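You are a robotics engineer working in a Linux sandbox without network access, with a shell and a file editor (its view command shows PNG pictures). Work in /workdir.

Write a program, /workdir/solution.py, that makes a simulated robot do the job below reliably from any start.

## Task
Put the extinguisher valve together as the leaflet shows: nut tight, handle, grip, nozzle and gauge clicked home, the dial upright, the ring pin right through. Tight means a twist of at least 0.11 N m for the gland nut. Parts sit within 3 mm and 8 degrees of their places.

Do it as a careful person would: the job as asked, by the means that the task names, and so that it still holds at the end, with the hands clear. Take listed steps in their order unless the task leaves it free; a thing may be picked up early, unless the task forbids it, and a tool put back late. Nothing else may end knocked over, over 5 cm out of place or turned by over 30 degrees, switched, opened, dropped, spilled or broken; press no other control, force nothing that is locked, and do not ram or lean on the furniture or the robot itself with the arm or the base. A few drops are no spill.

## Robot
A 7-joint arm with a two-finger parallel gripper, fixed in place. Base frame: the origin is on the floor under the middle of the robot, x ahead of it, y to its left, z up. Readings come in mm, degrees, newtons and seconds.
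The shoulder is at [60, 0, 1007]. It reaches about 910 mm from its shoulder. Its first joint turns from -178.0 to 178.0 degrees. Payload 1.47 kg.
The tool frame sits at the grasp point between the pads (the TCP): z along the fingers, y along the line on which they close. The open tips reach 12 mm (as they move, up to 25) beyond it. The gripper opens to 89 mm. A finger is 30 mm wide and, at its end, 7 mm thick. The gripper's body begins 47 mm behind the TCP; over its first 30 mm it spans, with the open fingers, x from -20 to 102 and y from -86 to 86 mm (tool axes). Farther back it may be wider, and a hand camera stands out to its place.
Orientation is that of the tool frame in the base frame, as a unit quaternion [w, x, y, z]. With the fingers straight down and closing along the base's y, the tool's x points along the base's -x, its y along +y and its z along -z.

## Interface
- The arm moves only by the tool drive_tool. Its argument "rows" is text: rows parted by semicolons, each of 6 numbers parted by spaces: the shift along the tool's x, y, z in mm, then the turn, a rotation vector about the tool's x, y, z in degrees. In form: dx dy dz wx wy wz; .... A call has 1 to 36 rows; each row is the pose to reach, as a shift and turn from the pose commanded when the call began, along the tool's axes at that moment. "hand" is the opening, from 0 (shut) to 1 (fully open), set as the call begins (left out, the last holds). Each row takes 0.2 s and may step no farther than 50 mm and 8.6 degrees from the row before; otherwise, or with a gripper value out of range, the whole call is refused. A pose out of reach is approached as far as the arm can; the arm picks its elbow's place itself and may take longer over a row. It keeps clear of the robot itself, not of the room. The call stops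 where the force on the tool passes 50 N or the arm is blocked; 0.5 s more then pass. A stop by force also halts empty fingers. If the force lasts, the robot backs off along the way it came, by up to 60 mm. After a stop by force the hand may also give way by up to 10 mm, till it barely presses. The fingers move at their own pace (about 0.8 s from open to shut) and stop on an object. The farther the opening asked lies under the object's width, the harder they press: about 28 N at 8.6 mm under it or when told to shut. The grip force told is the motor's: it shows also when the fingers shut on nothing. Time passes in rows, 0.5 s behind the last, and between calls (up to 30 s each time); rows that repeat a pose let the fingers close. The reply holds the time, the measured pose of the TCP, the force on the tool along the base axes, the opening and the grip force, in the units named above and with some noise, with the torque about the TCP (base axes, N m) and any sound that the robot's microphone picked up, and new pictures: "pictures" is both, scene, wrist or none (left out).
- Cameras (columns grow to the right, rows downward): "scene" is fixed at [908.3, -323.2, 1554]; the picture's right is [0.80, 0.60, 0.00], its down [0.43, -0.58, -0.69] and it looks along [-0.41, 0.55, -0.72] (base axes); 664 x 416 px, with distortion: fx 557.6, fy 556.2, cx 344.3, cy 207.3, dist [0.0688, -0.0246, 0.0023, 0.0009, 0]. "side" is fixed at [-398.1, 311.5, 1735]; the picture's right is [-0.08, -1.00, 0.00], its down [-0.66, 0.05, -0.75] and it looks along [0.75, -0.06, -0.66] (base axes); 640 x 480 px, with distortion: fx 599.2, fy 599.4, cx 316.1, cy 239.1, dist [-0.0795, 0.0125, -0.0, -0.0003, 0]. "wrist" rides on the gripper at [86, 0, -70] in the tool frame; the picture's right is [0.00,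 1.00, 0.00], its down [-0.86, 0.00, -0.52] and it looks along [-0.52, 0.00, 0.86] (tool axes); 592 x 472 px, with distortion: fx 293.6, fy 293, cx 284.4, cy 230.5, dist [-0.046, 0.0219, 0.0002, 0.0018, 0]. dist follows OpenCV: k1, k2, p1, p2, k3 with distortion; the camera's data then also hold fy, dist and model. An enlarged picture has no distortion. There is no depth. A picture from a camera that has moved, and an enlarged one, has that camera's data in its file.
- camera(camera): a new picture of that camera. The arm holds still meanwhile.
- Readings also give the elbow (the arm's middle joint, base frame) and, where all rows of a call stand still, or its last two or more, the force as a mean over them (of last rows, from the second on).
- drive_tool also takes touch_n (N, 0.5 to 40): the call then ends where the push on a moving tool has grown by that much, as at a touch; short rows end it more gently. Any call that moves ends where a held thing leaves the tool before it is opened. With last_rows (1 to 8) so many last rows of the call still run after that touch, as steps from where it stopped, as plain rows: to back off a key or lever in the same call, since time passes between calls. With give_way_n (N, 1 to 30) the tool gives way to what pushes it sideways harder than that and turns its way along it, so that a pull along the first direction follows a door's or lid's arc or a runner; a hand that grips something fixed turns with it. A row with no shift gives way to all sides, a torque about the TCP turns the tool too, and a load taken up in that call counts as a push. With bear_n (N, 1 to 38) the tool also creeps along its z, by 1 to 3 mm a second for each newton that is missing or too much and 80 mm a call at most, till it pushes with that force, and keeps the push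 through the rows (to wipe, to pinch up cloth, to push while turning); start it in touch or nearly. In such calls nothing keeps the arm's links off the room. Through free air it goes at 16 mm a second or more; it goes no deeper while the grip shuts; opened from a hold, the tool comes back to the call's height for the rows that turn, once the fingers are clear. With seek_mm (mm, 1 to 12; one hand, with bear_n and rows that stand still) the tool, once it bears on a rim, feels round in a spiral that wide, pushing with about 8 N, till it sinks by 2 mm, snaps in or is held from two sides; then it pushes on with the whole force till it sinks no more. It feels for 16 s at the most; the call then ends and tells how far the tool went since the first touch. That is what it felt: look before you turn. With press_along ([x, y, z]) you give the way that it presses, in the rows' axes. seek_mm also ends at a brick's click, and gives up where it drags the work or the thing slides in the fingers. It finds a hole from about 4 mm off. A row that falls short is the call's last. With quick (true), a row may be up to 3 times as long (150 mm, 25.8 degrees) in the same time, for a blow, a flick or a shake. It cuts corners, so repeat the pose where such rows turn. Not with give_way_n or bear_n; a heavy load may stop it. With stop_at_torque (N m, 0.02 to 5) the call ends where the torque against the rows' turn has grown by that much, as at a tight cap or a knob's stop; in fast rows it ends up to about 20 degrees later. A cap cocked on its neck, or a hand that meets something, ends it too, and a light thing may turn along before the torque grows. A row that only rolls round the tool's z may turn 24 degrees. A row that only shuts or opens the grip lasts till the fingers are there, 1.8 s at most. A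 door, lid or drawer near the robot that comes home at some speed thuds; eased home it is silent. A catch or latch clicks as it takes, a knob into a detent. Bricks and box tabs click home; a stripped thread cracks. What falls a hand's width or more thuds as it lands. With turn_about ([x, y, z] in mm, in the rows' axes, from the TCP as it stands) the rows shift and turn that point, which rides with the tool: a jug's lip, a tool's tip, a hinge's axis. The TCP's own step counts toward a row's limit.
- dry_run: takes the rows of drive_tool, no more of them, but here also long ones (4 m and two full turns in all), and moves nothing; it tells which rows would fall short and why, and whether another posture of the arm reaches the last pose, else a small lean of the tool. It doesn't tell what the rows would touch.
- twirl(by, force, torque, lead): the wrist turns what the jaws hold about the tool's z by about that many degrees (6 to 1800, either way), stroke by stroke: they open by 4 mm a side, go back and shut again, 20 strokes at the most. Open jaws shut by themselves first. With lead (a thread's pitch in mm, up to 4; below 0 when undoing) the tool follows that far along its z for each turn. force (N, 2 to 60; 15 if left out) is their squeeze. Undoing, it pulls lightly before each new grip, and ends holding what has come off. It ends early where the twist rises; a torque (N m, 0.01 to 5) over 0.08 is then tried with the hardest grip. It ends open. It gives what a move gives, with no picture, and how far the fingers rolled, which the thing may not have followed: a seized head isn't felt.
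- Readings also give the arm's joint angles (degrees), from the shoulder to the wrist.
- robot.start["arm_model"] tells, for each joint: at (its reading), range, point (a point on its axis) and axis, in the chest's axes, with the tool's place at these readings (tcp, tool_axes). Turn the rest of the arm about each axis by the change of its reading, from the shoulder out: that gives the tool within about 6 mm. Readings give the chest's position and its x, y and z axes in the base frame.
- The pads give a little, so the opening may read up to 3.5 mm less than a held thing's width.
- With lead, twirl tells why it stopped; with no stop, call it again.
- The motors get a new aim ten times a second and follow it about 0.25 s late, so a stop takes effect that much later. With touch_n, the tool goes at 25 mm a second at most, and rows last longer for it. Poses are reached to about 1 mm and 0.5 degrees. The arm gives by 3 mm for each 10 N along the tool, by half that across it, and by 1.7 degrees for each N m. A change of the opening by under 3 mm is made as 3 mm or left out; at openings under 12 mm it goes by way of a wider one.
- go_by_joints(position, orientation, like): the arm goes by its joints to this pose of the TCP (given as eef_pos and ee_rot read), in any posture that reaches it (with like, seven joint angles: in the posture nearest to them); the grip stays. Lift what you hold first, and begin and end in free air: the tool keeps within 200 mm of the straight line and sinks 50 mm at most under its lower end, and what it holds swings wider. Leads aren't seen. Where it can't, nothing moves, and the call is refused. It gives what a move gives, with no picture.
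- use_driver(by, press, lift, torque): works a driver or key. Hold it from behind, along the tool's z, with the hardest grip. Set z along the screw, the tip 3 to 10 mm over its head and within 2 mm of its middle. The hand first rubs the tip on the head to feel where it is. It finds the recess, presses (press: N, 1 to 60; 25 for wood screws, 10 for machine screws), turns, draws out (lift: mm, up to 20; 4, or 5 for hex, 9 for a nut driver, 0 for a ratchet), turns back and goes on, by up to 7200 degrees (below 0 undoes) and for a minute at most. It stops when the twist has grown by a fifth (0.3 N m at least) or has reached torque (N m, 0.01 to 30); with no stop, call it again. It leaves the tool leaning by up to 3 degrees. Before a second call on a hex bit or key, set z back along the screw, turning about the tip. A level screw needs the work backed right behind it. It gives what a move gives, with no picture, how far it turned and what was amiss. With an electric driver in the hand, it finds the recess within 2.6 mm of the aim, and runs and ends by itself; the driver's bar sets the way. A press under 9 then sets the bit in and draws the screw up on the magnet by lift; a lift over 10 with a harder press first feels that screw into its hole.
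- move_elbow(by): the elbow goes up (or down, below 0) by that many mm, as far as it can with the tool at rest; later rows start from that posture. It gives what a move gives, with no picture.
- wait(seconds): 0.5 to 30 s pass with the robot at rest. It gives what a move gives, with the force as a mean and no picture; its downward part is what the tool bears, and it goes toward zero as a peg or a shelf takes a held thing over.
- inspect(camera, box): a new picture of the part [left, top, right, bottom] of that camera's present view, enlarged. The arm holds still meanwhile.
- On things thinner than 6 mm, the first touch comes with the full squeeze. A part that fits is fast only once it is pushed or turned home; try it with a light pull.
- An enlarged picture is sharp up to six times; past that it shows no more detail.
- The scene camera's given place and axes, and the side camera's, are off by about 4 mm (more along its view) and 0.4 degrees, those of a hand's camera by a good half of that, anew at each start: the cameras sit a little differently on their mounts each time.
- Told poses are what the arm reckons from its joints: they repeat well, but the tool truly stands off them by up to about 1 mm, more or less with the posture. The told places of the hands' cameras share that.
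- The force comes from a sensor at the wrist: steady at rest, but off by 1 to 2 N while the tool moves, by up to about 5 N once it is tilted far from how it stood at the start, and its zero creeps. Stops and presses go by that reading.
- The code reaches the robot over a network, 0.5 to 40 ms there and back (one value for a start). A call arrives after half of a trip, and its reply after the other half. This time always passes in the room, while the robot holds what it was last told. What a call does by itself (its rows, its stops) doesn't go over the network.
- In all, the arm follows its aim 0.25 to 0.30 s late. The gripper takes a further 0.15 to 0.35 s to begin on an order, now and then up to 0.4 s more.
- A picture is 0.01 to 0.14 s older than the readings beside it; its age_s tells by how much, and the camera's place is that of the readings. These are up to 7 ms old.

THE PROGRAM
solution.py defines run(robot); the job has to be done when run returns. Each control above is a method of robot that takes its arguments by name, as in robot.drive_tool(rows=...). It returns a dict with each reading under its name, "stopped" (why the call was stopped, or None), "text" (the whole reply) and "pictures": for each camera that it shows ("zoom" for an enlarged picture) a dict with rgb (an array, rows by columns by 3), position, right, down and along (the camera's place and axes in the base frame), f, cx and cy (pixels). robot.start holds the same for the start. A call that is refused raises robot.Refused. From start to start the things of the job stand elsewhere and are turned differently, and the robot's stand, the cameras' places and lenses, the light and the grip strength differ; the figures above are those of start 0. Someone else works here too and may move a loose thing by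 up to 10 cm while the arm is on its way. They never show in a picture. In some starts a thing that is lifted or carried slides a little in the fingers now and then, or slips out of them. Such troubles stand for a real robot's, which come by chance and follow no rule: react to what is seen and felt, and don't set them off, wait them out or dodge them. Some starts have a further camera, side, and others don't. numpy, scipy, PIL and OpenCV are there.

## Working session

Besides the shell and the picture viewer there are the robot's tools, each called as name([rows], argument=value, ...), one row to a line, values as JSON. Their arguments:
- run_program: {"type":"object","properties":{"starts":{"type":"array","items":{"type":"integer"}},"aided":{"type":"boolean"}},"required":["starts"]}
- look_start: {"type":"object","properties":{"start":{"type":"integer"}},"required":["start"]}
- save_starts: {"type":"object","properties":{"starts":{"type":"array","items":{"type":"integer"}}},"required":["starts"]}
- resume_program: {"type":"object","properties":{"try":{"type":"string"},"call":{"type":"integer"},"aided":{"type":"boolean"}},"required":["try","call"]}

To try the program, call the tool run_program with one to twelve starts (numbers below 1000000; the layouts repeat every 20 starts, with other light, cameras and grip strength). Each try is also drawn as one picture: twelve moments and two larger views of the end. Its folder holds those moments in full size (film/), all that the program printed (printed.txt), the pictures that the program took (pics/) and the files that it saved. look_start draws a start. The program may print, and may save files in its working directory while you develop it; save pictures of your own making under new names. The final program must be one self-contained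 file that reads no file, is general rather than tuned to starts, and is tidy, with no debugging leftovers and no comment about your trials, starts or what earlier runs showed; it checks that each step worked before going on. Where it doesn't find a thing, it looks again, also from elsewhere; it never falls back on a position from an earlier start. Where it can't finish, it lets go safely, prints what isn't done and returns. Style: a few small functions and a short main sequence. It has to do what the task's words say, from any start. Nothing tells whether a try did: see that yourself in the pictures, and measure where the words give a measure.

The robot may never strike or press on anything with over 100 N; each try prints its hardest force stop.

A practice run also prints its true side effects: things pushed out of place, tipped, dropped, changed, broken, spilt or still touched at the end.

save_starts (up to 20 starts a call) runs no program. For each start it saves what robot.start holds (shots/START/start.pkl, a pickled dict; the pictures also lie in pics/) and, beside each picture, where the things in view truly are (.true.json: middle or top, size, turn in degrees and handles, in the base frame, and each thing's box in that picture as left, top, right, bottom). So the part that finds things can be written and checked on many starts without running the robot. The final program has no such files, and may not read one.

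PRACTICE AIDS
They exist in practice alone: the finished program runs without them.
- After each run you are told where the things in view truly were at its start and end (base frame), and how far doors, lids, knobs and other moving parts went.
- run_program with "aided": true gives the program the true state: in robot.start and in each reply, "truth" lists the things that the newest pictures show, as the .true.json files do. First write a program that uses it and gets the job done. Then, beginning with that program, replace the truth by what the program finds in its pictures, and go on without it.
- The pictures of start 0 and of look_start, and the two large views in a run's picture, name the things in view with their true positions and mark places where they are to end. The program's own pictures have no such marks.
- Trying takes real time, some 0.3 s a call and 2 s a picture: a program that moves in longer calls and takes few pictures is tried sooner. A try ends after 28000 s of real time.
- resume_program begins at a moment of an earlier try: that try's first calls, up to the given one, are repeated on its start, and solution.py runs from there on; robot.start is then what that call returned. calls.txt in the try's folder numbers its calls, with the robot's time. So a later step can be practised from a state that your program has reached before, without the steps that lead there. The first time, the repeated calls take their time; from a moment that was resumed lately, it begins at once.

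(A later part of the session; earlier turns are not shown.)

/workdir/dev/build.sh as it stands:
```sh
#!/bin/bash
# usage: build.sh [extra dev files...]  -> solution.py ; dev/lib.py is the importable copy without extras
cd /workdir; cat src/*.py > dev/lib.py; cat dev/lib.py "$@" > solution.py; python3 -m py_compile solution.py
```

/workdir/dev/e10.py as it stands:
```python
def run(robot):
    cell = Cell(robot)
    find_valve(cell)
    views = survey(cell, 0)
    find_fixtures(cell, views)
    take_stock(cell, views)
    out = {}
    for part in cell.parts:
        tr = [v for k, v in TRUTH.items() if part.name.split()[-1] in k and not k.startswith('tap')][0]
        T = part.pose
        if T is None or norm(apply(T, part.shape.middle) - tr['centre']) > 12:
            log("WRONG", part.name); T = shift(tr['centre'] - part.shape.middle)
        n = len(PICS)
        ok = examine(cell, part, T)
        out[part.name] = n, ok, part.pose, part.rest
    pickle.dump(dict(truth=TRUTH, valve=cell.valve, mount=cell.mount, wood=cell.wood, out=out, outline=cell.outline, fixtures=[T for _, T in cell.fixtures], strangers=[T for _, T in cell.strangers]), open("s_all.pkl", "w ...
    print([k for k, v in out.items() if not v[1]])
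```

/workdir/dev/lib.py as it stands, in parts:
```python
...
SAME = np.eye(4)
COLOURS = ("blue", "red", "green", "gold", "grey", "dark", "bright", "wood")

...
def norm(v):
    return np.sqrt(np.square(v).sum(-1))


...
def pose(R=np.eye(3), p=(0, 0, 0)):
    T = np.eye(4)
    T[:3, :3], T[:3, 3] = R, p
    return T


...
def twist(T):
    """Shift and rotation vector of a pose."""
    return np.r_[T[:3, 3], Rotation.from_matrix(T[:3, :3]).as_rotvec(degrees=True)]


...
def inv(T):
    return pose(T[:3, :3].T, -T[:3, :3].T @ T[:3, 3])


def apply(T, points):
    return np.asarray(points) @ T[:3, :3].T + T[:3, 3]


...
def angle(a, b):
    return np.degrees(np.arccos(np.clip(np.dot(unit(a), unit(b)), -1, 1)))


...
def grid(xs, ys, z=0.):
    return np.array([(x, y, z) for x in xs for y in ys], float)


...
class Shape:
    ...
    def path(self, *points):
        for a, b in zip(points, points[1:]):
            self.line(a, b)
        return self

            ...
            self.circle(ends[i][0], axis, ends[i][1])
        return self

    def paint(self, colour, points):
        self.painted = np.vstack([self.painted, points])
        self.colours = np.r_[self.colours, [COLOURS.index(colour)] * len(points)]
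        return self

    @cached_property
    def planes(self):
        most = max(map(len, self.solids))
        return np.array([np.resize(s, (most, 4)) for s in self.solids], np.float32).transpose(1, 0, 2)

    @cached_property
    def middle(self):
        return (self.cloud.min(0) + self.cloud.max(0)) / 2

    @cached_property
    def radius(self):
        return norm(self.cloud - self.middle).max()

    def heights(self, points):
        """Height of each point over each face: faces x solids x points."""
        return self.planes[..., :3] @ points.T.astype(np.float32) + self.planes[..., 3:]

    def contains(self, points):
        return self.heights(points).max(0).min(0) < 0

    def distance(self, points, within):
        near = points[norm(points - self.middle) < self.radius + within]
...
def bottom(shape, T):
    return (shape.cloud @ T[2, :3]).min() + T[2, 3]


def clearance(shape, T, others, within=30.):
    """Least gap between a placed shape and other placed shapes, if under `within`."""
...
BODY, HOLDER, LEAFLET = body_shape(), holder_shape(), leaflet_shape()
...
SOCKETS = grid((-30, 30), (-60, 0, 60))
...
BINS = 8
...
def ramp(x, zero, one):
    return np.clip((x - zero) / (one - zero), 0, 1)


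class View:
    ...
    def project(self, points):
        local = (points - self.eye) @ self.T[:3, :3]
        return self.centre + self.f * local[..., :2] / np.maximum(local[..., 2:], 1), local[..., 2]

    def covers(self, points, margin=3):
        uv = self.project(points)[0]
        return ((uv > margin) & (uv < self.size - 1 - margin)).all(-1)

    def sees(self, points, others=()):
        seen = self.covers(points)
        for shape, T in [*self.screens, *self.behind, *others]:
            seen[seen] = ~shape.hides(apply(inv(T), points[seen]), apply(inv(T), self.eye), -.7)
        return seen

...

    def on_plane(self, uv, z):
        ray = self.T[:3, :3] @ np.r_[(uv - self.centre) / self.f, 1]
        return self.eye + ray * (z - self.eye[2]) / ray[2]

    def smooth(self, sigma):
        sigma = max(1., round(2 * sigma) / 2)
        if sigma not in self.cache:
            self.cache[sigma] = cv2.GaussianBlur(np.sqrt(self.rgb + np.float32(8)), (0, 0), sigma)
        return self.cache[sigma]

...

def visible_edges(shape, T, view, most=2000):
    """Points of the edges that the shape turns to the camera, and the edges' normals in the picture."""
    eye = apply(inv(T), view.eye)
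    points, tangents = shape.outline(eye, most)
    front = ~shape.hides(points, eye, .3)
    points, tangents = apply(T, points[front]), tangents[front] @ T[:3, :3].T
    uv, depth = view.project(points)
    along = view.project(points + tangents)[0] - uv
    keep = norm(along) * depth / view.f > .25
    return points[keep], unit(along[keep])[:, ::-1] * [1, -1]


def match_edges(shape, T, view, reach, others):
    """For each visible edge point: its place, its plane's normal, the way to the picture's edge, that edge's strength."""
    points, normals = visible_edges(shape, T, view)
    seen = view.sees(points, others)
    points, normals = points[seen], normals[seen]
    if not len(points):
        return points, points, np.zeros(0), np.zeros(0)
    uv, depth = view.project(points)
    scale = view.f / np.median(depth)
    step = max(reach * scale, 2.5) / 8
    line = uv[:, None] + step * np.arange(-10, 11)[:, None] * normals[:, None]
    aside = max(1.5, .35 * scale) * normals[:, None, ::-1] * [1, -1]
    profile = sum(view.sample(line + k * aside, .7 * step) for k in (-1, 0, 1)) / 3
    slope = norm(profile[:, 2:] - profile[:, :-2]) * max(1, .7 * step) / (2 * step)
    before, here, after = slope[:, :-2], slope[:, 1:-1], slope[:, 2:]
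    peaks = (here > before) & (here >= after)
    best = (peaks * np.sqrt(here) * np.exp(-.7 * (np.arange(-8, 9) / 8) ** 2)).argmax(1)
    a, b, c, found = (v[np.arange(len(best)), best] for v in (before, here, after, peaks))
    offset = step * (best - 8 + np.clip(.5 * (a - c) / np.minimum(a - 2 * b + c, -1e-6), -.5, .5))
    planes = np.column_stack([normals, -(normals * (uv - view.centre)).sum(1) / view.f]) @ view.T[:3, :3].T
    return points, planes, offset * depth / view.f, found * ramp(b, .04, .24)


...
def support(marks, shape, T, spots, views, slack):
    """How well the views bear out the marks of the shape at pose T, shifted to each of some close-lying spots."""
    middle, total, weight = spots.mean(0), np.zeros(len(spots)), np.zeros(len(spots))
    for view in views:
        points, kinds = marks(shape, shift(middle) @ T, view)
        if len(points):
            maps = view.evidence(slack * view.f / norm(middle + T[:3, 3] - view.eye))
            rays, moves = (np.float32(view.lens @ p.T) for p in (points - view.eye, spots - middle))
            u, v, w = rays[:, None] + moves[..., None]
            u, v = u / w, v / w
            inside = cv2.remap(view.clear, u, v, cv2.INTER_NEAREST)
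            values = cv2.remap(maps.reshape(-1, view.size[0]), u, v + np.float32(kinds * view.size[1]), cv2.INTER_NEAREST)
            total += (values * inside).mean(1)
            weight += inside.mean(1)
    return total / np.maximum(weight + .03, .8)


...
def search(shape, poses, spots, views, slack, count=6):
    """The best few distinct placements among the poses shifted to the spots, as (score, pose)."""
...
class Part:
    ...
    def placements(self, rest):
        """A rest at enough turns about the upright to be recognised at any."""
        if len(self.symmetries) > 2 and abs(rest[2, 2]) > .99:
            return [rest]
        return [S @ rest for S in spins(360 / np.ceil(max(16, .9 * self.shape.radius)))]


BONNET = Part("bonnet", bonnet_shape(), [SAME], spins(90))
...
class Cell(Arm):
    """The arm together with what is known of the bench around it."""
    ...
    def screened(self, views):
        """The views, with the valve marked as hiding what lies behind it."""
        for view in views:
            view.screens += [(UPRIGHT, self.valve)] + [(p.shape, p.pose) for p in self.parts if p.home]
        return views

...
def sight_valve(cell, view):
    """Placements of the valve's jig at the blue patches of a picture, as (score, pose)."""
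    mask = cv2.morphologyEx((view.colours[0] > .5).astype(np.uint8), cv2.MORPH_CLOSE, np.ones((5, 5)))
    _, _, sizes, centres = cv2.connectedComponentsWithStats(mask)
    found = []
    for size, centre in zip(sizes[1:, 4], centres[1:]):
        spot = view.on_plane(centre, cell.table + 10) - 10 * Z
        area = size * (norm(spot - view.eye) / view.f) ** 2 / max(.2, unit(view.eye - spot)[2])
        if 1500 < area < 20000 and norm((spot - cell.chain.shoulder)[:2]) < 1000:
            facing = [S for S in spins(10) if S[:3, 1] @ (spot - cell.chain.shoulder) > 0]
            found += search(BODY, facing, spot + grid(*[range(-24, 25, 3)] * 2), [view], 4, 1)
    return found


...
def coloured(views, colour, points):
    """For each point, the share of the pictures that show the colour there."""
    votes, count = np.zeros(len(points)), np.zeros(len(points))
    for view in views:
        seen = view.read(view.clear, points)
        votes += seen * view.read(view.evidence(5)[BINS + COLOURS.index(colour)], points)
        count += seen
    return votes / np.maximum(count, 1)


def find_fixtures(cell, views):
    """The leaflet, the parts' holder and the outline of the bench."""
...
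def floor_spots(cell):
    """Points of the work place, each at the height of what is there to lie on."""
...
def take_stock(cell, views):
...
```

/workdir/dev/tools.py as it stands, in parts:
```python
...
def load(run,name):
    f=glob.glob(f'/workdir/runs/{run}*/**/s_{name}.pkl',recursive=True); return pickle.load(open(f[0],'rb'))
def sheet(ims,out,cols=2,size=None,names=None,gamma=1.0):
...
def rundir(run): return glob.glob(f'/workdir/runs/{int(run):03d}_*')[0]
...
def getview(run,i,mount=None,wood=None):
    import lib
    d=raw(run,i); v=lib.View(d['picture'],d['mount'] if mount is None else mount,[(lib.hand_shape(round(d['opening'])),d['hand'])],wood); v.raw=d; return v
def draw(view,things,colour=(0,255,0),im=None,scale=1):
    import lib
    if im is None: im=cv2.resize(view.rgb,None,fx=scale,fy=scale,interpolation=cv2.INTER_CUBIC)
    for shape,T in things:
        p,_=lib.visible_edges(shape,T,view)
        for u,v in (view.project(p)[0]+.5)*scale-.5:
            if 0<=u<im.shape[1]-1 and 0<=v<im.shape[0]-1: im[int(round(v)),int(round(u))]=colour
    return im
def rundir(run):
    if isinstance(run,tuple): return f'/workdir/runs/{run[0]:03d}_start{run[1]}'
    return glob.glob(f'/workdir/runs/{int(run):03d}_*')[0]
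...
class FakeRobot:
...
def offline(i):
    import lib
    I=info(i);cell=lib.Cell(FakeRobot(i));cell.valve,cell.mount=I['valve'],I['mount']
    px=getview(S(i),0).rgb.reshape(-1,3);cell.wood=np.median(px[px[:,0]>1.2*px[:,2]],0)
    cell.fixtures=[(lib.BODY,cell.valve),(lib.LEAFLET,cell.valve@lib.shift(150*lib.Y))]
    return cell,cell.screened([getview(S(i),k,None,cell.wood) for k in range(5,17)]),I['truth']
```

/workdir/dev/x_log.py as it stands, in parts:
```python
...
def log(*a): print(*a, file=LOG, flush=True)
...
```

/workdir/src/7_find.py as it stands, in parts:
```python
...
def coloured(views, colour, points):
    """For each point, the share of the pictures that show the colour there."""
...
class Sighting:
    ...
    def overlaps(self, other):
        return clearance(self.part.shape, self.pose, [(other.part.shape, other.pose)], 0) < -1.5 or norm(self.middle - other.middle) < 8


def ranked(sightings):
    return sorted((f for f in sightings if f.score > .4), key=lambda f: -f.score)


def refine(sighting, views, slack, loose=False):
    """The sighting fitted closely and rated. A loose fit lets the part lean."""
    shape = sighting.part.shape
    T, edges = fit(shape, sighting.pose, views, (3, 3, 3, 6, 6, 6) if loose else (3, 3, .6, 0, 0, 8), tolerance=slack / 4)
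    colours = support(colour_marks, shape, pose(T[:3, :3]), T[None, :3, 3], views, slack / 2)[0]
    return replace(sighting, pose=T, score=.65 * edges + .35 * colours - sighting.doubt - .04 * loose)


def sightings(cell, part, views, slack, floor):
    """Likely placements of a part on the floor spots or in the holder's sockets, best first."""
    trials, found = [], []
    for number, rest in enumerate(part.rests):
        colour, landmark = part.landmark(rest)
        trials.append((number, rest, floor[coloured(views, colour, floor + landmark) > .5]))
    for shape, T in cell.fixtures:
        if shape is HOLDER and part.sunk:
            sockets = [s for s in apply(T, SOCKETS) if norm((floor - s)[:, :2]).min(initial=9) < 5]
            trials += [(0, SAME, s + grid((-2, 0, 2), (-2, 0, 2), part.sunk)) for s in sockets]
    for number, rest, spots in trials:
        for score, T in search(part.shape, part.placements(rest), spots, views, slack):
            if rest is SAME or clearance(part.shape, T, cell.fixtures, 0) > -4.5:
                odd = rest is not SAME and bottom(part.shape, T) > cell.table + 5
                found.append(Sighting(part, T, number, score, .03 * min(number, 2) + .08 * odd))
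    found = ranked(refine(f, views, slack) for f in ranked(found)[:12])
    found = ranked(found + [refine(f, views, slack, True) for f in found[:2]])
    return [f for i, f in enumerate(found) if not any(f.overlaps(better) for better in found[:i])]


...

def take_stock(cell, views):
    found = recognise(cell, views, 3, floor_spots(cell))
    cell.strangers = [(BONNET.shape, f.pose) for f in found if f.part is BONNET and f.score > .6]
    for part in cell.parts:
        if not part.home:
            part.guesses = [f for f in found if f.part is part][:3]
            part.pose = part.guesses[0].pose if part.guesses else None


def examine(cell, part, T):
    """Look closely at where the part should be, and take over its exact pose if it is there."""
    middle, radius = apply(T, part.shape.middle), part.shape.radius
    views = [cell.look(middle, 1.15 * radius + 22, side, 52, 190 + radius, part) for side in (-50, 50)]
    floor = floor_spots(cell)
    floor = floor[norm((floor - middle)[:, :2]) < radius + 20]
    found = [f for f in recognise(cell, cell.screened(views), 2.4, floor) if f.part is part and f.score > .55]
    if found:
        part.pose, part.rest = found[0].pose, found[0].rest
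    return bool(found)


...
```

```bash
cd /workdir; export OMP_NUM_THREADS=1 OPENBLAS_NUM_THREADS=1
python3 - <<'E'
def sub(f,a,b,n=1):
    s=open(f).read(); assert s.count(a)>=1,(f,a); open(f,'w').write(s.replace(a,b) if n==0 else s.replace(a,b,n))
s=open('src/3_vision.py').read()
a=s.index('    @cached_property\n    def clear');b=s.index('    def on_plane')
s=s[:a]+'''    @cached_property
    def clear(self):
        """Map of the pixels that no screen takes up."""
        columns, rows = self.size // 8
        pixels = grid((np.arange(columns) + .5) * self.size[0] / columns, (np.arange(rows) + .5) * self.size[1] / rows, 1)
        seen = self.sees(self.eye + 900 * pixels @ np.linalg.inv(self.lens).T).reshape(columns, rows).T
        return cv2.resize(np.uint8(seen), (self.size + 1) // 2, interpolation=cv2.INTER_NEAREST)

    def read(self, image, points):
        """A map's values at the points, and 0 beyond its borders."""
        u, v = np.rint(self.project(points)[0] / 2).astype(int).T
        return image[np.clip(v, 0, image.shape[0] - 1), np.clip(u, 0, image.shape[1] - 1)] * self.covers(points)

'''+s[b:]
a=s.index('    def smooth');b=s.index('def visible_edges')
s=s[:a]+'''    def smooth(self, sigma, low=(0, 0), high=(None, None)):
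        return cv2.GaussianBlur(np.sqrt(self.rgb[low[1]:high[1], low[0]:high[0]] + np.float32(8)), (0, 0), max(1, sigma))

    def sample(self, uv, sigma):
        low = np.maximum(uv.min((0, 1)) - 3 * sigma - 3, 0).astype(int)
        image = self.smooth(sigma, low, (uv.max((0, 1)) + 3 * sigma + 4).astype(int))
        return cv2.remap(image, np.float32(uv - low), None, cv2.INTER_LINEAR, borderMode=cv2.BORDER_REPLICATE)

    def colours(self):
        """How much each pixel looks like each of COLOURS, judged against the bench's wood."""
        r, g, b = np.log((self.smooth(1) ** 2 - 6) / np.float32(self.wood + 2)).transpose(2, 0, 1)
        blue, red, gold = ramp(b - r, .72, .92), ramp(r - g, .25, .55), ramp(g - b, .15, .4)
        grey = ramp(b - r, .25, .42) * (1 - blue)
        wood = ramp(b - r, .32, .2) * (1 - red) * (1 - gold)
        return [blue, red, ramp(g - r, .35, .6) * ramp(g - b, -.3, -.1), gold * (1 - red),
                grey * ramp(g, -.1, -.35), grey * ramp(g, -.35, -.1), wood]

    def evidence(self, slack):
        """Maps in per cent at half size: how near an edge of each direction lies, then how near each colour."""
        slack = int(np.clip(round(1.5 ** round(np.log(slack) / np.log(1.5))), 2, 17))
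        if slack not in self.cache:
            image = self.smooth(slack / 3)
            gx, gy = (cv2.Sobel(image, -1, *d) * max(1, slack / 3) / 8 for d in ((1, 0), (0, 1)))
            strength = ramp(np.sqrt((gx * gx + gy * gy).sum(2)), .05, .25)
            direction = np.arctan2(2 * (gx * gy).sum(2), (gx * gx - gy * gy).sum(2))
            disc = cv2.getStructuringElement(cv2.MORPH_ELLIPSE, (2 * (slack // 2) + 1,) * 2)
            edges = (strength * ramp(np.cos(direction - 2 * np.pi * k / BINS), .5, .9) for k in range(BINS))
            edges = np.array([cv2.GaussianBlur(cv2.dilate(m, disc), (0, 0), slack / 3)[::2, ::2] for m in edges])
            colours = [cv2.dilate(m, disc)[::2, ::2] for m in self.colours()]
            self.cache[slack] = np.int8(100 * np.concatenate([edges - .5 * np.roll(edges, BINS // 2, 0), colours]))
        return self.cache[slack]


'''+s[b:]
s=s.replace('''    profile = sum(view.sample(line + k * aside, .7 * step) for k in (-1, 0, 1)) / 3
''','''    profile = view.sample(np.vstack([line - aside, line, line + aside]), .7 * step).reshape(3, -1, 21, 3).mean(0)
''')
s=s.replace('''            u, v = u / w, v / w
''','''            u, v = u / (2 * w), v / (2 * w)
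''')
s=s.replace('''            values = cv2.remap(maps.reshape(-1, view.size[0]), u, v + np.float32(kinds * view.size[1]), cv2.INTER_NEAREST)
            total += (values * inside).mean(1)''','''            values = cv2.remap(np.vstack(maps), u, v + np.float32(kinds * maps.shape[1]), cv2.INTER_NEAREST)
            total += (values * inside).mean(1) / 100'''.replace('np.vstack(maps)','maps.reshape(-1, maps.shape[2])'))
open('src/3_vision.py','w').write(s)
sub('src/1_geometry.py','"gold", "grey", "dark"','"gold", "dark"')
sub('src/7_find.py','view.colours[0]','view.colours()[0]')
sub('src/7_find.py','votes += seen * view.read(view.evidence(5)[BINS + COLOURS.index(colour)], points)','votes += seen * view.read(view.evidence(5)[BINS + COLOURS.index(colour)], points) / 100')
E
grep -n '"grey"' src/*.py; bash dev/build.sh; cat > /tmp/p.py <<'E'
import resource,sys,time,cProfile,pstats
sys.path.insert(0,'/workdir/dev')
from tools import *
from lib import *
print(resource.getrusage(resource.RUSAGE_SELF).ru_maxrss/1e3)
cell,vs,truth=offline(3)
print(resource.getrusage(resource.RUSAGE_SELF).ru_maxrss/1e3)
cProfile.run('find_fixtures(cell,vs);take_stock(cell,vs)','/tmp/prof')
print(resource.getrusage(resource.RUSAGE_SELF).ru_maxrss/1e3,'MB',[list(v.cache) for v in vs[:3]],vs[0].size,vs[0].f)
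pstats.Stats('/tmp/prof').sort_stats('cumtime').print_stats(24)
E
python3 /tmp/p.py | cut -c1-130 | grep -v '^$'
```

```text
86.724
112.644
203.04 MB [[5, 3, 8, 2], [5, 2, 3], [5, 2, 3]] [592 476] 618.5
Sun Dec 27 22:57:32 2026    /tmp/prof
         17201616 function calls (17143283 primitive calls) in 36.334 seconds
   Ordered by: cumulative time
   List reduced from 248 to 24 due to restriction <24>
   ncalls  tottime  percall  cumtime  percall filename:lineno(function)
        1    0.000    0.000   36.334   36.334 {built-in method builtins.exec}
        1    0.000    0.000   36.333   36.333 <string>:1(<module>)
        1    0.000    0.000   33.699   33.699 /workdir/dev/lib.py:1075(take_stock)
        1    0.006    0.006   33.665   33.665 /workdir/dev/lib.py:1063(recognise)
        9    0.023    0.003   33.606    3.734 /workdir/dev/lib.py:1043(sightings)
       63    0.185    0.003   23.156    0.368 /workdir/dev/lib.py:554(search)
    27531    2.911    0.000   22.373    0.001 /workdir/dev/lib.py:528(support)
    18685    0.160    0.000   21.983    0.001 /workdir/dev/lib.py:545(scores)
      108    0.002    0.000   10.336    0.096 /workdir/dev/lib.py:1035(refine)
      109    0.175    0.002    9.830    0.090 /workdir/dev/lib.py:490(fit)
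150477/92157    0.076    0.000    9.454    0.000 {built-in method builtins.sorted}
    34190    0.951    0.000    9.444    0.000 /workdir/dev/lib.py:449(visible_edges)
       28    0.000    0.000    8.722    0.312 /workdir/dev/lib.py:1031(ranked)
      339    0.000    0.000    8.722    0.026 /workdir/dev/lib.py:1032(<genexpr>)
       99    0.000    0.000    8.721    0.088 /workdir/dev/lib.py:1058(<genexpr>)
     7836    0.626    0.000    8.543    0.001 /workdir/dev/lib.py:461(match_edges)
   115153    4.688    0.000    7.859    0.000 /workdir/dev/lib.py:198(hides)
    26354    0.198    0.000    7.177    0.000 /workdir/dev/lib.py:514(edge_marks)
   991342    5.511    0.000    5.511    0.000 {method 'reduce' of 'numpy.ufunc' objects}
    57491    0.588    0.000    4.618    0.000 /workdir/dev/lib.py:520(colour_marks)
    34190    0.727    0.000    3.272    0.000 /workdir/dev/lib.py:205(outline)
    84409    0.504    0.000    3.043    0.000 /workdir/dev/lib.py:433(evidence)
        1    0.005    0.005    2.634    2.634 /workdir/dev/lib.py:983(find_fixtures)
     2996    0.212    0.000    2.571    0.001 /workdir/dev/lib.py:419(sample)
```

```bash
cd /workdir; export OMP_NUM_THREADS=1 OPENBLAS_NUM_THREADS=1; python3 - <<'E'
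s=open('src/7_find.py').read()
a=s.index('def sightings(');b=s.index('def take_stock')
s=s[:a]+'''def trials(cell, part, views, floor):
    """The ways in which a part may lie, as (number of the rest, pose, spots where its colour shows)."""
    sockets = [s for shape, T in cell.fixtures if shape is HOLDER and part.sunk for s in apply(T, SOCKETS)]
    for socket in sockets:
        if norm((floor - socket)[:, :2]).min(initial=9) < 5:
            yield 0, SAME, socket + grid((-2, 0, 2), (-2, 0, 2), part.sunk)
    for number, rest in enumerate(part.rests):
        colour, landmark = part.landmark(rest)
        yield number, rest, floor[coloured(views, colour, floor + landmark) > .5]


def sightings(cell, part, views, slack, floor, enough):
    """Distinct likely placements of a part, best first. Rarer rests are tried only while none scores `enough`."""
    found = []
    for number, rest, spots in trials(cell, part, views, floor):
        for score, T in search(part.shape, part.placements(rest), spots, views, slack):
            if score > .4 and (rest is SAME or clearance(part.shape, T, cell.fixtures, 0) > -4.5):
                perched = rest is not SAME and bottom(part.shape, T) > cell.table + 5
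                found.append(refine(Sighting(part, T, number, score, .03 * min(number, 2) + .08 * perched), views, slack))
        if any(f.score > enough for f in found):
            break
    found = ranked(found + [refine(f, views, slack, True) for f in ranked(found)[:2]])
    return [f for i, f in enumerate(found) if not any(f.overlaps(better) for better in found[:i])]


def recognise(cell, views, slack, floor, wanted=None):
    """Sightings of all loose things, best first. One that shares its place with another loses by it."""
    found = []
    for part in [BONNET, *(p for p in cell.parts[::-1] if not p.home)]:
        found += sightings(cell, part, views, slack, floor, 1 if part is wanted else .7)
        for f in found:
            if f.part is part and f.score > .75 and not wanted:
                floor = floor[~part.shape.contains(apply(inv(f.pose), floor * [1, 1, 0] + f.middle * Z))]
    rivals = [max((g.score for g in found if g is not f and g.overlaps(f)), default=0) for f in found]
    return ranked(replace(f, score=f.score - .2 * ramp(rival - f.score, -.1, .2)) for f, rival in zip(found, rivals))


'''+s[b:]
s=s.replace("2.4, floor) if f.part","2.4, floor, part) if f.part")
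open('src/7_find.py','w').write(s)
E
bash dev/build.sh; (python3 dev/t6.py 1 3 4 7 8 > /tmp/a.txt &  python3 dev/t6.py 12 13 16 17 18 > /tmp/b.txt; wait); cat /tmp/a.txt /tmp/b.txt | cut -c1-3,20-; bash dev/build.sh dev/x_log.py dev/e10.py
```

```text
 1 |spr 69 r0 e2 59|ste 75 r0 e1 -|nut 80 r0 e1 48|han 64 r1 e2 -|gri 76 r0 e2 -|pin 81 r0 e3 -|gau 60 r0 e1 -|noz 77 r0 e1 45 |B [81, 79, 72, 45] 22s
 3 spr 58 r1 e2 47|ste 80 r0 e0 42|nut 84 r0 e0 -|han 83 r1 e0 -|gri 79 r0 e0 -|pin 84 r0 e1 -|gau 83 r0 e0 -|noz 64 r0 e0 53 |B [89, 87, 83, 55, 43, 41] 13s
 4 |spr 73 r0 e0 46|ste 83 r0 e2 -|nut 67 r0 e0 41|han 73 r1 e1 46|gri 78 r0 e2 -|pin 64 r0 e1 -|gau 71 r0 e2 -|noz 63 r0 e0 53 |B [78, 75, 74, 56, 44] 14s
 7 |spr 66 r0 e2 56|ste 85 r0 e2 -|nut 81 r0 e1 47|han 82 r1 e1 50|gri 70 r0 e3 -|pin 75 r0 e0 -|gau 71 r0 e2 -|noz 67 r0 e1 60 |B [92, 83, 83, 57, 46] 14s
 8 spr 71 r0 e1 57|ste 76 r0 e1 -|nut 79 r0 e1 -|han 62 r1 e1 41|gri 74 r0 e1 -|pin 75 r0 e0 -|gau 74 r0 e2 -|noz 65 r0 e1 60 |B [86, 81, 75, 51] 25s
12 |spr 69 r1 e1 61|ste 82 r0 e1 -|nut 83 r0 e1 41|han 78 r1 e1 50|gri 81 r0 e1 -|pin 89 r0 e2 -|gau 81 r0 e1 -|noz 81 r0 e1 63 |B [93, 93, 93, 57, 55, 50] 13s
13 |spr 65 r0 e1 !!67|ste 79 r0 e0 49|nut 80 r0 e2 44|han 58 r1 e1 44|gri 78 r0 e1 -|pin 74 r0 e2 -|gau 46 r1 e1 -|noz 60 r0 e0 51 |B [73, 70, 68] 27s
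16 |spr 77 r0 e1 60|ste 84 r0 e0 -|nut 92 r0 e1 -|han 74 r1 e1 41|gri 87 r0 e1 -|pin 86 r0 e2 -|gau 67 r0 e0 -|noz 63 r0 e2 56 |B [80, 76, 67, 49, 45] 13s
17 )|spr 81 r0 e1 56|ste 82 r0 e1 -|nut 87 r0 e1 -|han 78 r1 e1 46|gri 82 r0 e1 -|pin 90 r0 e1 -|gau 75 r0 e1 -|noz 67 r0 e1 63 |B [81, 81, 78, 53, 42] 13s
18 spr 75 r0 e0 56|ste 72 r0 e1 45|nut 71 r0 e0 44|han 77 r1 e1 54|gri 74 r0 e3 -|pin 87 r0 e2 -|gau 69 r0 e0 -|noz 74 r0 e0 46 |B [83, 83, 75, 51] 9s
```

run_program(starts=[23,24,28,33,34,36], aided=true)

```text
start 23: the program ran to its end; ended at 174 s after 90 calls; force stops 0; side effects: none; picture: runs/018_start23/film.png
truly, at the start (base frame, mm): valve spring middle [441.0, -227.0, 757.0], turned 0.0 degrees; valve stem middle [516.0, -334.0, 772.0], turned -84.0 degrees; ring pin middle [469.0, -273.0, 791.0], turned -91.0 degrees; gland nut middle [331.0, -76.0, 758.0], turned 138.0 degrees; carrying handle middle [518.0, 23.0, 769.0], turned 65.0 degrees; squeeze grip middle [354.0, 54.0, 758.0], turned -100.0 degrees; pressure gauge middle [545.0, -241.0, 762.0], turned -21.0 degrees; nozzle middle [442.0, -402.0, 759.0], turned 150.0 degrees; valve parts holder middle [406.0, -303.0, 762.0], turned -91.0 degrees; leaflet middle [705.0, -162.0, 883.0], turned -84.0 degrees
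truly, at the end (base frame, mm): valve spring middle [441.0, -227.0, 757.0], turned 0.0 degrees; valve stem middle [516.0, -334.0, 772.0], turned -84.0 degrees; ring pin middle [469.0, -273.0, 791.0], turned -91.0 degrees; gland nut middle [331.0, -76.0, 758.0], turned 138.0 degrees; carrying handle middle [518.0, 23.0, 769.0], turned 65.0 degrees; squeeze grip middle [354.0, 54.0, 758.0], turned -100.0 degrees; pressure gauge middle [545.0, -241.0, 762.0], turned -21.0 degrees; nozzle middle [442.0, -402.0, 759.0], turned 150.0 degrees; valve parts holder middle [406.0, -303.0, 762.0], turned -91.0 degrees; tap bonnet middle [417.0, -495.0, 759.0], turned 90.0 degrees; tap bonnet middle [487.0, -495.0, 759.0], turned 90.0 degrees; tap plunger middle [427.0, -560.0, 773.0], turned 90.0 degrees; tap bonnet middle [557.0, -495.0, 759.0], turned 90.0 degrees; tap plunger middle [487.0, -560.0, 773.0], turned 90.0 degrees; tap plunger middle [547.0, -560.0, 773.0], turned 90.0 degrees; tap spring middle [427.0, -625.0, 767.0], turned 90.0 degrees
[]

start 24: the program ran to its end; ended at 165 s after 90 calls; force stops 0; side effects: none; picture: runs/018_start24/film.png
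truly, at the start (base frame, mm): valve spring middle [645.0, -178.0, 762.0], turned 61.0 degrees; valve stem middle [464.0, -183.0, 772.0], turned -22.0 degrees; ring pin middle [575.0, -297.0, 791.0], turned -90.0 degrees; gland nut middle [512.0, -234.0, 758.0], turned 166.0 degrees; carrying handle middle [673.0, -49.0, 769.0], turned 160.0 degrees; squeeze grip middle [517.0, 16.0, 758.0], turned -37.0 degrees; pressure gauge middle [741.0, -469.0, 762.0], turned -30.0 degrees; nozzle middle [548.0, -443.0, 759.0], turned 61.0 degrees
truly, at the end (base frame, mm): valve spring middle [645.0, -178.0, 762.0], turned 61.0 degrees; valve stem middle [464.0, -183.0, 772.0], turned -22.0 degrees; ring pin middle [575.0, -297.0, 791.0], turned -90.0 degrees; gland nut middle [512.0, -234.0, 758.0], turned 166.0 degrees; carrying handle middle [673.0, -49.0, 769.0], turned 160.0 degrees; squeeze grip middle [517.0, 16.0, 758.0], turned -37.0 degrees; pressure gauge middle [741.0, -469.0, 762.0], turned -30.0 degrees; nozzle middle [548.0, -443.0, 759.0], turned 61.0 degrees; valve parts holder middle [513.0, -328.0, 762.0], turned -90.0 degrees; tap bonnet middle [567.0, -545.0, 759.0], turned 90.0 degrees; tap bonnet middle [637.0, -545.0, 759.0], turned 90.0 degrees; tap plunger middle [577.0, -610.0, 773.0], turned 90.0 degrees; tap plunger middle [637.0, -610.0, 773.0], turned 90.0 degrees; tap bonnet middle [707.0, -545.0, 759.0], turned 90.0 degrees; tap spring middle [577.0, -675.0, 767.0], turned 90.0 degrees; tap plunger middle [697.0, -610.0, 773.0], turned 90.0 degrees
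[]

start 28: the program ran to its end; ended at 171 s after 98 calls; force stops 0; side effects: none; picture: runs/018_start28/film.png
truly, at the start (base frame, mm): valve spring middle [619.0, 224.0, 762.0], turned -170.0 degrees; valve stem middle [590.0, 54.0, 772.0], turned -176.0 degrees; ring pin middle [677.0, 57.0, 791.0], turned -45.0 degrees; gland nut middle [464.0, 63.0, 758.0], turned 144.0 degrees; carrying handle middle [447.0, 270.0, 769.0], turned -16.0 degrees; squeeze grip middle [359.0, 163.0, 758.0], turned -154.0 degrees; pressure gauge middle [739.0, 101.0, 762.0], turned -62.0 degrees; nozzle middle [722.0, -64.0, 759.0], turned -167.0 degrees
truly, at the end (base frame, mm): valve spring middle [619.0, 224.0, 762.0], turned -170.0 degrees; valve stem middle [590.0, 54.0, 772.0], turned -176.0 degrees; ring pin middle [677.0, 57.0, 791.0], turned -45.0 degrees; gland nut middle [464.0, 63.0, 758.0], turned 144.0 degrees; carrying handle middle [447.0, 270.0, 769.0], turned -16.0 degrees; squeeze grip middle [359.0, 163.0, 758.0], turned -154.0 degrees; pressure gauge middle [739.0, 101.0, 762.0], turned -62.0 degrees; nozzle middle [722.0, -64.0, 759.0], turned -167.0 degrees; valve parts holder middle [655.0, -9.0, 762.0], turned -45.0 degrees; tap bonnet middle [786.0, -126.0, 759.0], turned 135.0 degrees; tap bonnet middle [836.0, -76.0, 759.0], turned 135.0 degrees; tap plunger middle [839.0, -165.0, 773.0], turned 135.0 degrees; tap plunger middle [882.0, -122.0, 773.0], turned 135.0 degrees; tap bonnet middle [885.0, -27.0, 759.0], turned 135.0 degrees; tap spring middle [885.0, -211.0, 767.0], turned 135.0 degrees; tap plunger middle [924.0, -80.0, 773.0], turned 135.0 degrees
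[]

start 33: the program ran to its end; ended at 179 s after 91 calls; force stops 0; side effects: none; picture: runs/018_start33/film.png
truly, at the start (base frame, mm): valve spring middle [581.0, 83.0, 762.0], turned 171.0 degrees; valve stem middle [607.0, 130.0, 772.0], turned -45.0 degrees; ring pin middle [737.0, 158.0, 791.0], turned -38.0 degrees; gland nut middle [393.0, 197.0, 758.0], turned -26.0 degrees; carrying handle middle [485.0, 372.0, 769.0], turned -43.0 degrees; squeeze grip middle [353.0, 327.0, 758.0], turned -147.0 degrees; pressure gauge middle [812.0, 74.0, 765.0], turned 60.0 degrees; nozzle middle [782.0, 42.0, 759.0], turned 99.0 degrees
truly, at the end (base frame, mm): valve spring middle [581.0, 83.0, 762.0], turned 171.0 degrees; valve stem middle [607.0, 130.0, 772.0], turned -45.0 degrees; ring pin middle [737.0, 158.0, 791.0], turned -38.0 degrees; gland nut middle [393.0, 197.0, 758.0], turned -26.0 degrees; carrying handle middle [485.0, 372.0, 769.0], turned -43.0 degrees; squeeze grip middle [353.0, 327.0, 758.0], turned -147.0 degrees; pressure gauge middle [812.0, 74.0, 765.0], turned 60.0 degrees; nozzle middle [782.0, 42.0, 759.0], turned 99.0 degrees; valve parts holder middle [723.0, 90.0, 762.0], turned -38.0 degrees; tap bonnet middle [822.0, -20.0, 759.0], turned 135.0 degrees; tap bonnet middle [871.0, 30.0, 759.0], turned 135.0 degrees; tap plunger middle [875.0, -59.0, 773.0], turned 135.0 degrees; tap plunger middle [917.0, -16.0, 773.0], turned 135.0 degrees; tap bonnet middle [921.0, 79.0, 759.0], turned 135.0 degrees; tap spring middle [921.0, -105.0, 767.0], turned 135.0 degrees; tap plunger middle [960.0, 26.0, 773.0], turned 135.0 degrees
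[]

start 34: the program crashed; ended at 138 s after 79 calls; force stops 0; side effects: none; picture: runs/018_start34/film.png
truly, at the start (base frame, mm): valve spring middle [496.0, 23.0, 762.0], turned -156.0 degrees; valve stem middle [537.0, 350.0, 772.0], turned -60.0 degrees; ring pin middle [577.0, 245.0, 791.0], turned -30.0 degrees; gland nut middle [389.0, 350.0, 758.0], turned 155.0 degrees; carrying handle middle [434.0, 451.0, 769.0], turned 114.0 degrees; squeeze grip middle [275.0, 321.0, 758.0], turned 29.0 degrees; pressure gauge middle [629.0, 212.0, 772.0], turned -30.0 degrees; nozzle middle [601.0, 27.0, 759.0], turned -49.0 degrees
truly, at the end (base frame, mm): valve spring middle [496.0, 23.0, 762.0], turned -156.0 degrees; valve stem middle [537.0, 350.0, 772.0], turned -60.0 degrees; ring pin middle [577.0, 245.0, 791.0], turned -30.0 degrees; gland nut middle [389.0, 350.0, 758.0], turned 155.0 degrees; carrying handle middle [434.0, 451.0, 769.0], turned 114.0 degrees; squeeze grip middle [275.0, 321.0, 758.0], turned 29.0 degrees; pressure gauge middle [629.0, 212.0, 772.0], turned -30.0 degrees; nozzle middle [601.0, 27.0, 759.0], turned -49.0 degrees; valve parts holder middle [573.0, 176.0, 762.0], turned -30.0 degrees; tap bonnet middle [716.0, 16.0, 759.0], turned 135.0 degrees; tap bonnet middle [765.0, 65.0, 759.0], turned 135.0 degrees; leaflet middle [733.0, 422.0, 883.0], turned -49.0 degrees; tap bonnet middle [815.0, 115.0, 759.0], turned 135.0 degrees; tap plunger middle [769.0, -23.0, 773.0], turned 135.0 degrees; tap plunger middle [811.0, 19.0, 773.0], turned 135.0 degrees; tap plunger middle [853.0, 62.0, 773.0], turned 135.0 degrees
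Traceback (most recent call last):
  File "solution.py", line 1150, in run
    ok = examine(cell, part, T)
  File "solution.py", line 1092, in examine
    views = [cell.look(middle, 1.15 * radius + 22, side, 52, 190 + radius, part) for side in (-50, 50)]
             ~~~~~~~~~^^^^^^^^^^^^^^^^^^^^^^^^^^^^^^^^^^^^^^^^^^^^^^^^^^^^^^^^^^
  File "solution.py", line 916, in look
    return self.look(point, radius, side, elevation, distance + 70, subject)
           ~~~~~~~~~^^^^^^^^^^^^^^^^^^^^^^^^^^^^^^^^^^^^^^^^^^^^^^^^^^^^^^^^
  File "solution.py", line 916, in look
    return self.look(point, radius, side, elevation, distance + 70, subject)
           ~~~~~~~~~^^^^^^^^^^^^^^^^^^^^^^^^^^^^^^^^^^^^^^^^^^^^^^^^^^^^^^^^
  File "solution.py", line 916, in look
    return self.look(point, radius, side, elevation, distance + 70, subject)
           ~~~~~~~~~^^^^^^^^^^^^^^^^^^^^^^^^^^^^^^^^^^^^^^^^^^^^^^^^^^^^^^^^
  File "solution.py", line 915, in look
    raise Trouble("no place to look from was found")
<run_path>.Trouble: no place to look from was found

start 36: the program ran to its end; ended at 166 s after 93 calls; force stops 0; side effects: none; picture: runs/018_start36/film.png
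truly, at the start (base frame, mm): valve spring middle [21.0, 528.0, 762.0], turned -62.0 degrees; valve stem middle [244.0, 433.0, 772.0], turned 6.0 degrees; ring pin middle [288.0, 635.0, 791.0], turned -7.0 degrees; gland nut middle [296.0, 426.0, 758.0], turned -119.0 degrees; carrying handle middle [156.0, 645.0, 769.0], turned -167.0 degrees; squeeze grip middle [167.0, 435.0, 758.0], turned -133.0 degrees; pressure gauge middle [426.0, 669.0, 762.0], turned -132.0 degrees; nozzle middle [415.0, 518.0, 759.0], turned -158.0 degrees; tap bonnet middle [495.0, 517.0, 759.0], turned 180.0 degrees
truly, at the end (base frame, mm): valve spring middle [21.0, 528.0, 762.0], turned -62.0 degrees; valve stem middle [244.0, 433.0, 772.0], turned 6.0 degrees; ring pin middle [288.0, 635.0, 791.0], turned -7.0 degrees; gland nut middle [296.0, 426.0, 758.0], turned -119.0 degrees; carrying handle middle [156.0, 645.0, 769.0], turned -167.0 degrees; squeeze grip middle [167.0, 435.0, 758.0], turned -133.0 degrees; pressure gauge middle [426.0, 669.0, 762.0], turned -132.0 degrees; nozzle middle [415.0, 518.0, 759.0], turned -158.0 degrees; tap bonnet middle [495.0, 517.0, 759.0], turned 180.0 degrees; valve parts holder middle [311.0, 570.0, 762.0], turned -7.0 degrees; tap bonnet middle [495.0, 587.0, 759.0], turned 180.0 degrees; tap plunger middle [560.0, 527.0, 773.0], turned 180.0 degrees; tap plunger middle [560.0, 587.0, 773.0], turned 180.0 degrees; tap bonnet middle [495.0, 657.0, 759.0], turned 180.0 degrees; tap spring middle [625.0, 527.0, 767.0], turned 180.0 degrees; tap plunger middle [560.0, 647.0, 773.0], turned 180.0 degrees
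[]
```

```bash
cd /workdir; export OMP_NUM_THREADS=1 OPENBLAS_NUM_THREADS=1; cat > dev/t10.py <<'E'
import sys,time; sys.path.insert(0,'/workdir/dev')
from tools import *
from lib import *
def closeups(run):
    I=pickle.load(open(rundir(run)+'/s_all.pkl','rb'));cell=Cell(FakeRobot(run[1]));cell.valve,cell.mount,cell.wood,cell.outline=I['valve'],I['mount'],I['wood'],I['outline']
    cell.fixtures=list(zip((BODY,LEAFLET,HOLDER),I['fixtures']));cell.strangers=[(BONNET.shape,T) for T in I['strangers']]
    for p in cell.parts:
        n,ok,p.pose,p.rest=I['out'][p.name]
    return cell,I
if __name__=='__main__':
  ims=[]
  for a in sys.argv[2:]:
    run=tuple(map(int,a.split(':')));cell,I=closeups(run);o=a;t=time.time()
    for p in cell.parts:
        n=I['out'][p.name][0];vs=cell.screened([getview(run,k,None,cell.wood) for k in (n,n+1)])
        for v in vs: v.behind=cell.fixtures[2:]
        c=np.array([v for k,v in I['truth'].items() if p.name.split()[-1] in k and not k.startswith('tap')][0]['centre'])
        floor=floor_spots(cell);floor=floor[norm((floor-c)[:,:2])<p.shape.radius+20]
        found=recognise(cell,vs,2.4,floor,p);f=[x for x in found if x.part is p]
        if not f: o+='|%s MISS'%p.name[:3];continue
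        riv=[x for x in found if x.part is not p and x.overlaps(f[0])]
        o+='|%s %d r%d e%.1f t%d %s'%(p.name.split()[-1][:3],100*f[0].score,f[0].rest,norm((f[0].middle-c)[:2]),min(angle(f[0].pose[2,:3],r[2,:3]) for r in p.rests+[SAME]),'%s%d'%(riv[0].part.name[:2],100*riv[0].score) if riv else '')
        ims.append({'rgb':draw(vs[0],[(p.shape,f[0].pose)]),'name':a})
    print(o,'%ds'%(time.time()-t),flush=True)
  sheet(ims,'/workdir/v/%s.png'%sys.argv[1],8,(240,193))
E
(python3 dev/t10.py a 17:21 18:23 18:24 & python3 dev/t10.py b 18:28 18:33 18:36; wait)
```

```text
17:21|spr MISS|ste 93 r0 e1.2 t0 |nut 89 r0 e0.6 t0 |han 70 r1 e1.4 t0 no42|gri 69 r0 e0.5 t2 |pin 91 r0 e0.9 t3 |gau 93 r0 e1.5 t0 sp45|noz MISS 8s
18:28|spr 93 r0 e0.9 t0 |ste 88 r0 e0.7 t0 |nut 72 r0 e1.1 t0 |han 72 r1 e0.8 t0 no43|gri 81 r0 e1.5 t0 |pin 85 r0 e1.4 t0 |gau 85 r0 e0.7 t2 sp43|noz 79 r0 e0.4 t0  9s
18:23|spr 79 r1 e0.4 t0 |ste 98 r0 e0.6 t0 |nut 93 r0 e0.4 t0 |han 90 r1 e0.9 t0 |gri 82 r0 e0.5 t0 |pin 89 r0 e0.7 t2 |gau 96 r0 e0.6 t0 |noz 84 r0 e0.6 t0  11s
18:33|spr 91 r0 e1.6 t0 |ste 97 r0 e0.7 t0 |nut 88 r0 e0.9 t0 |han 72 r1 e2.2 t0 no43|gri 80 r0 e0.8 t1 |pin 90 r0 e1.1 t3 |gau 83 r1 e1.4 t0 gl56|noz 85 r0 e1.1 t0  10s
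18:24|spr 94 r0 e2.5 t0 |ste 89 r0 e2.2 t0 |nut 92 r0 e2.7 t0 |han 73 r1 e2.1 t0 |gri 68 r0 e1.7 t5 |pin 85 r0 e2.1 t1 |gau 85 r0 e2.6 t1 sp42|noz 75 r0 e2.0 t0  10s
18:36|spr 96 r0 e1.0 t0 |ste 95 r0 e0.4 t0 |nut 93 r0 e0.4 t0 bo40|han 89 r1 e2.0 t0 |gri 84 r0 e0.7 t0 |pin 89 r0 e1.0 t3 |gau 73 r0 e1.6 t0 sp50|noz 75 r0 e1.1 t0  11s
```

View /workdir/v/b.png

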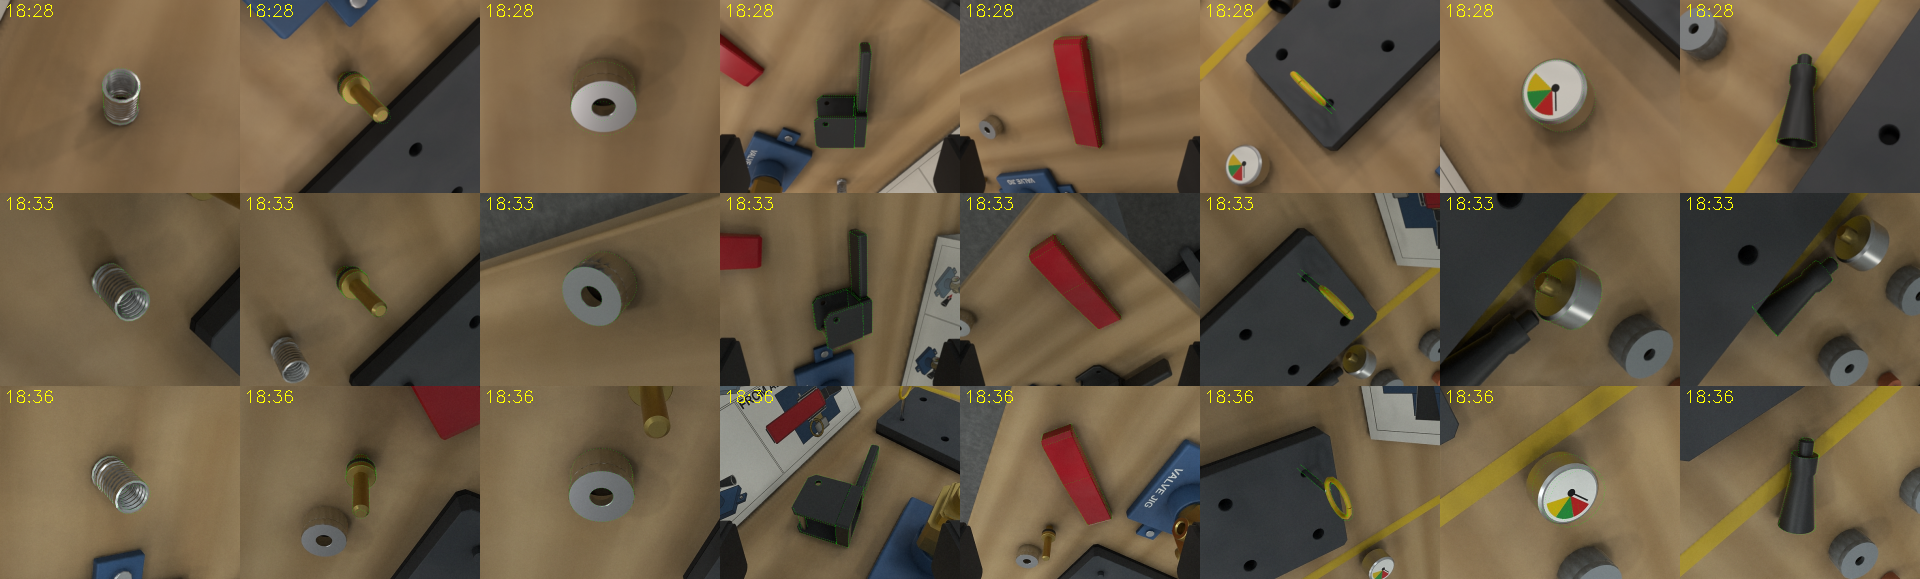

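```bash
cd /workdir; export OMP_NUM_THREADS=1 OPENBLAS_NUM_THREADS=1; cat > /tmp/q.py <<'E'
import sys; sys.path.insert(0,'/workdir/dev')
from t10 import *
run=(17,21);cell,I=closeups(run);ims=[]
for p in (cell.parts[0],cell.parts[-1]):
    n=I['out'][p.name][0];vs=cell.screened([getview(run,k,None,cell.wood) for k in (n,n+1)])
    for v in vs: v.behind=cell.fixtures[2:]
    f=refine(Sighting(p,p.pose,0,0,0),vs,2.4);print(p.name,f.score,twist(p.pose),twist(cell.fixtures[2][1]),cell.table,[v.eye for v in vs])
    floor=floor_spots(cell);floor=floor[norm((floor-f.middle)[:,:2])<p.shape.radius+20]
    for n,r,s in trials(cell,p,vs,floor): print(n,len(s),[(round(a,2),apply(T,p.shape.middle)-f.middle) for a,T in search(p.shape,p.placements(r),s,vs,2.4)][:3])
    ims+=[draw(v,[(p.shape,f.pose)]) for v in vs]
sheet(ims,'/workdir/v/a.png',4,(360,290))
E
python3 /tmp/q.py
```

```text
spring 0.6377260901346289 [704.48 -18.89 768.38   0.     0.     0.06] [725.99  13.16 750.74  -0.     0.   133.59] 750.9850400337542 [array([626.85,  80.72, 940.09]), array([649.02, -81.44, 965.09])]
0 9 []
0 0 []
1 0 []
nozzle 0.6265872716903687 [746.13 -10.51 758.44  -0.42   0.31  -1.98] [725.99  13.16 750.74  -0.     0.   133.59] 750.9850400337542 [array([690.06,  61.18, 985.91]), array([ 657.82, -112.15,  959.6 ])]
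0 9 []
0 28 [(np.float64(0.41), array([21.08, -5.55, -8.02])), (np.float64(0.41), array([  0.84, -24.03,  -8.02]))]
1 18 []
```

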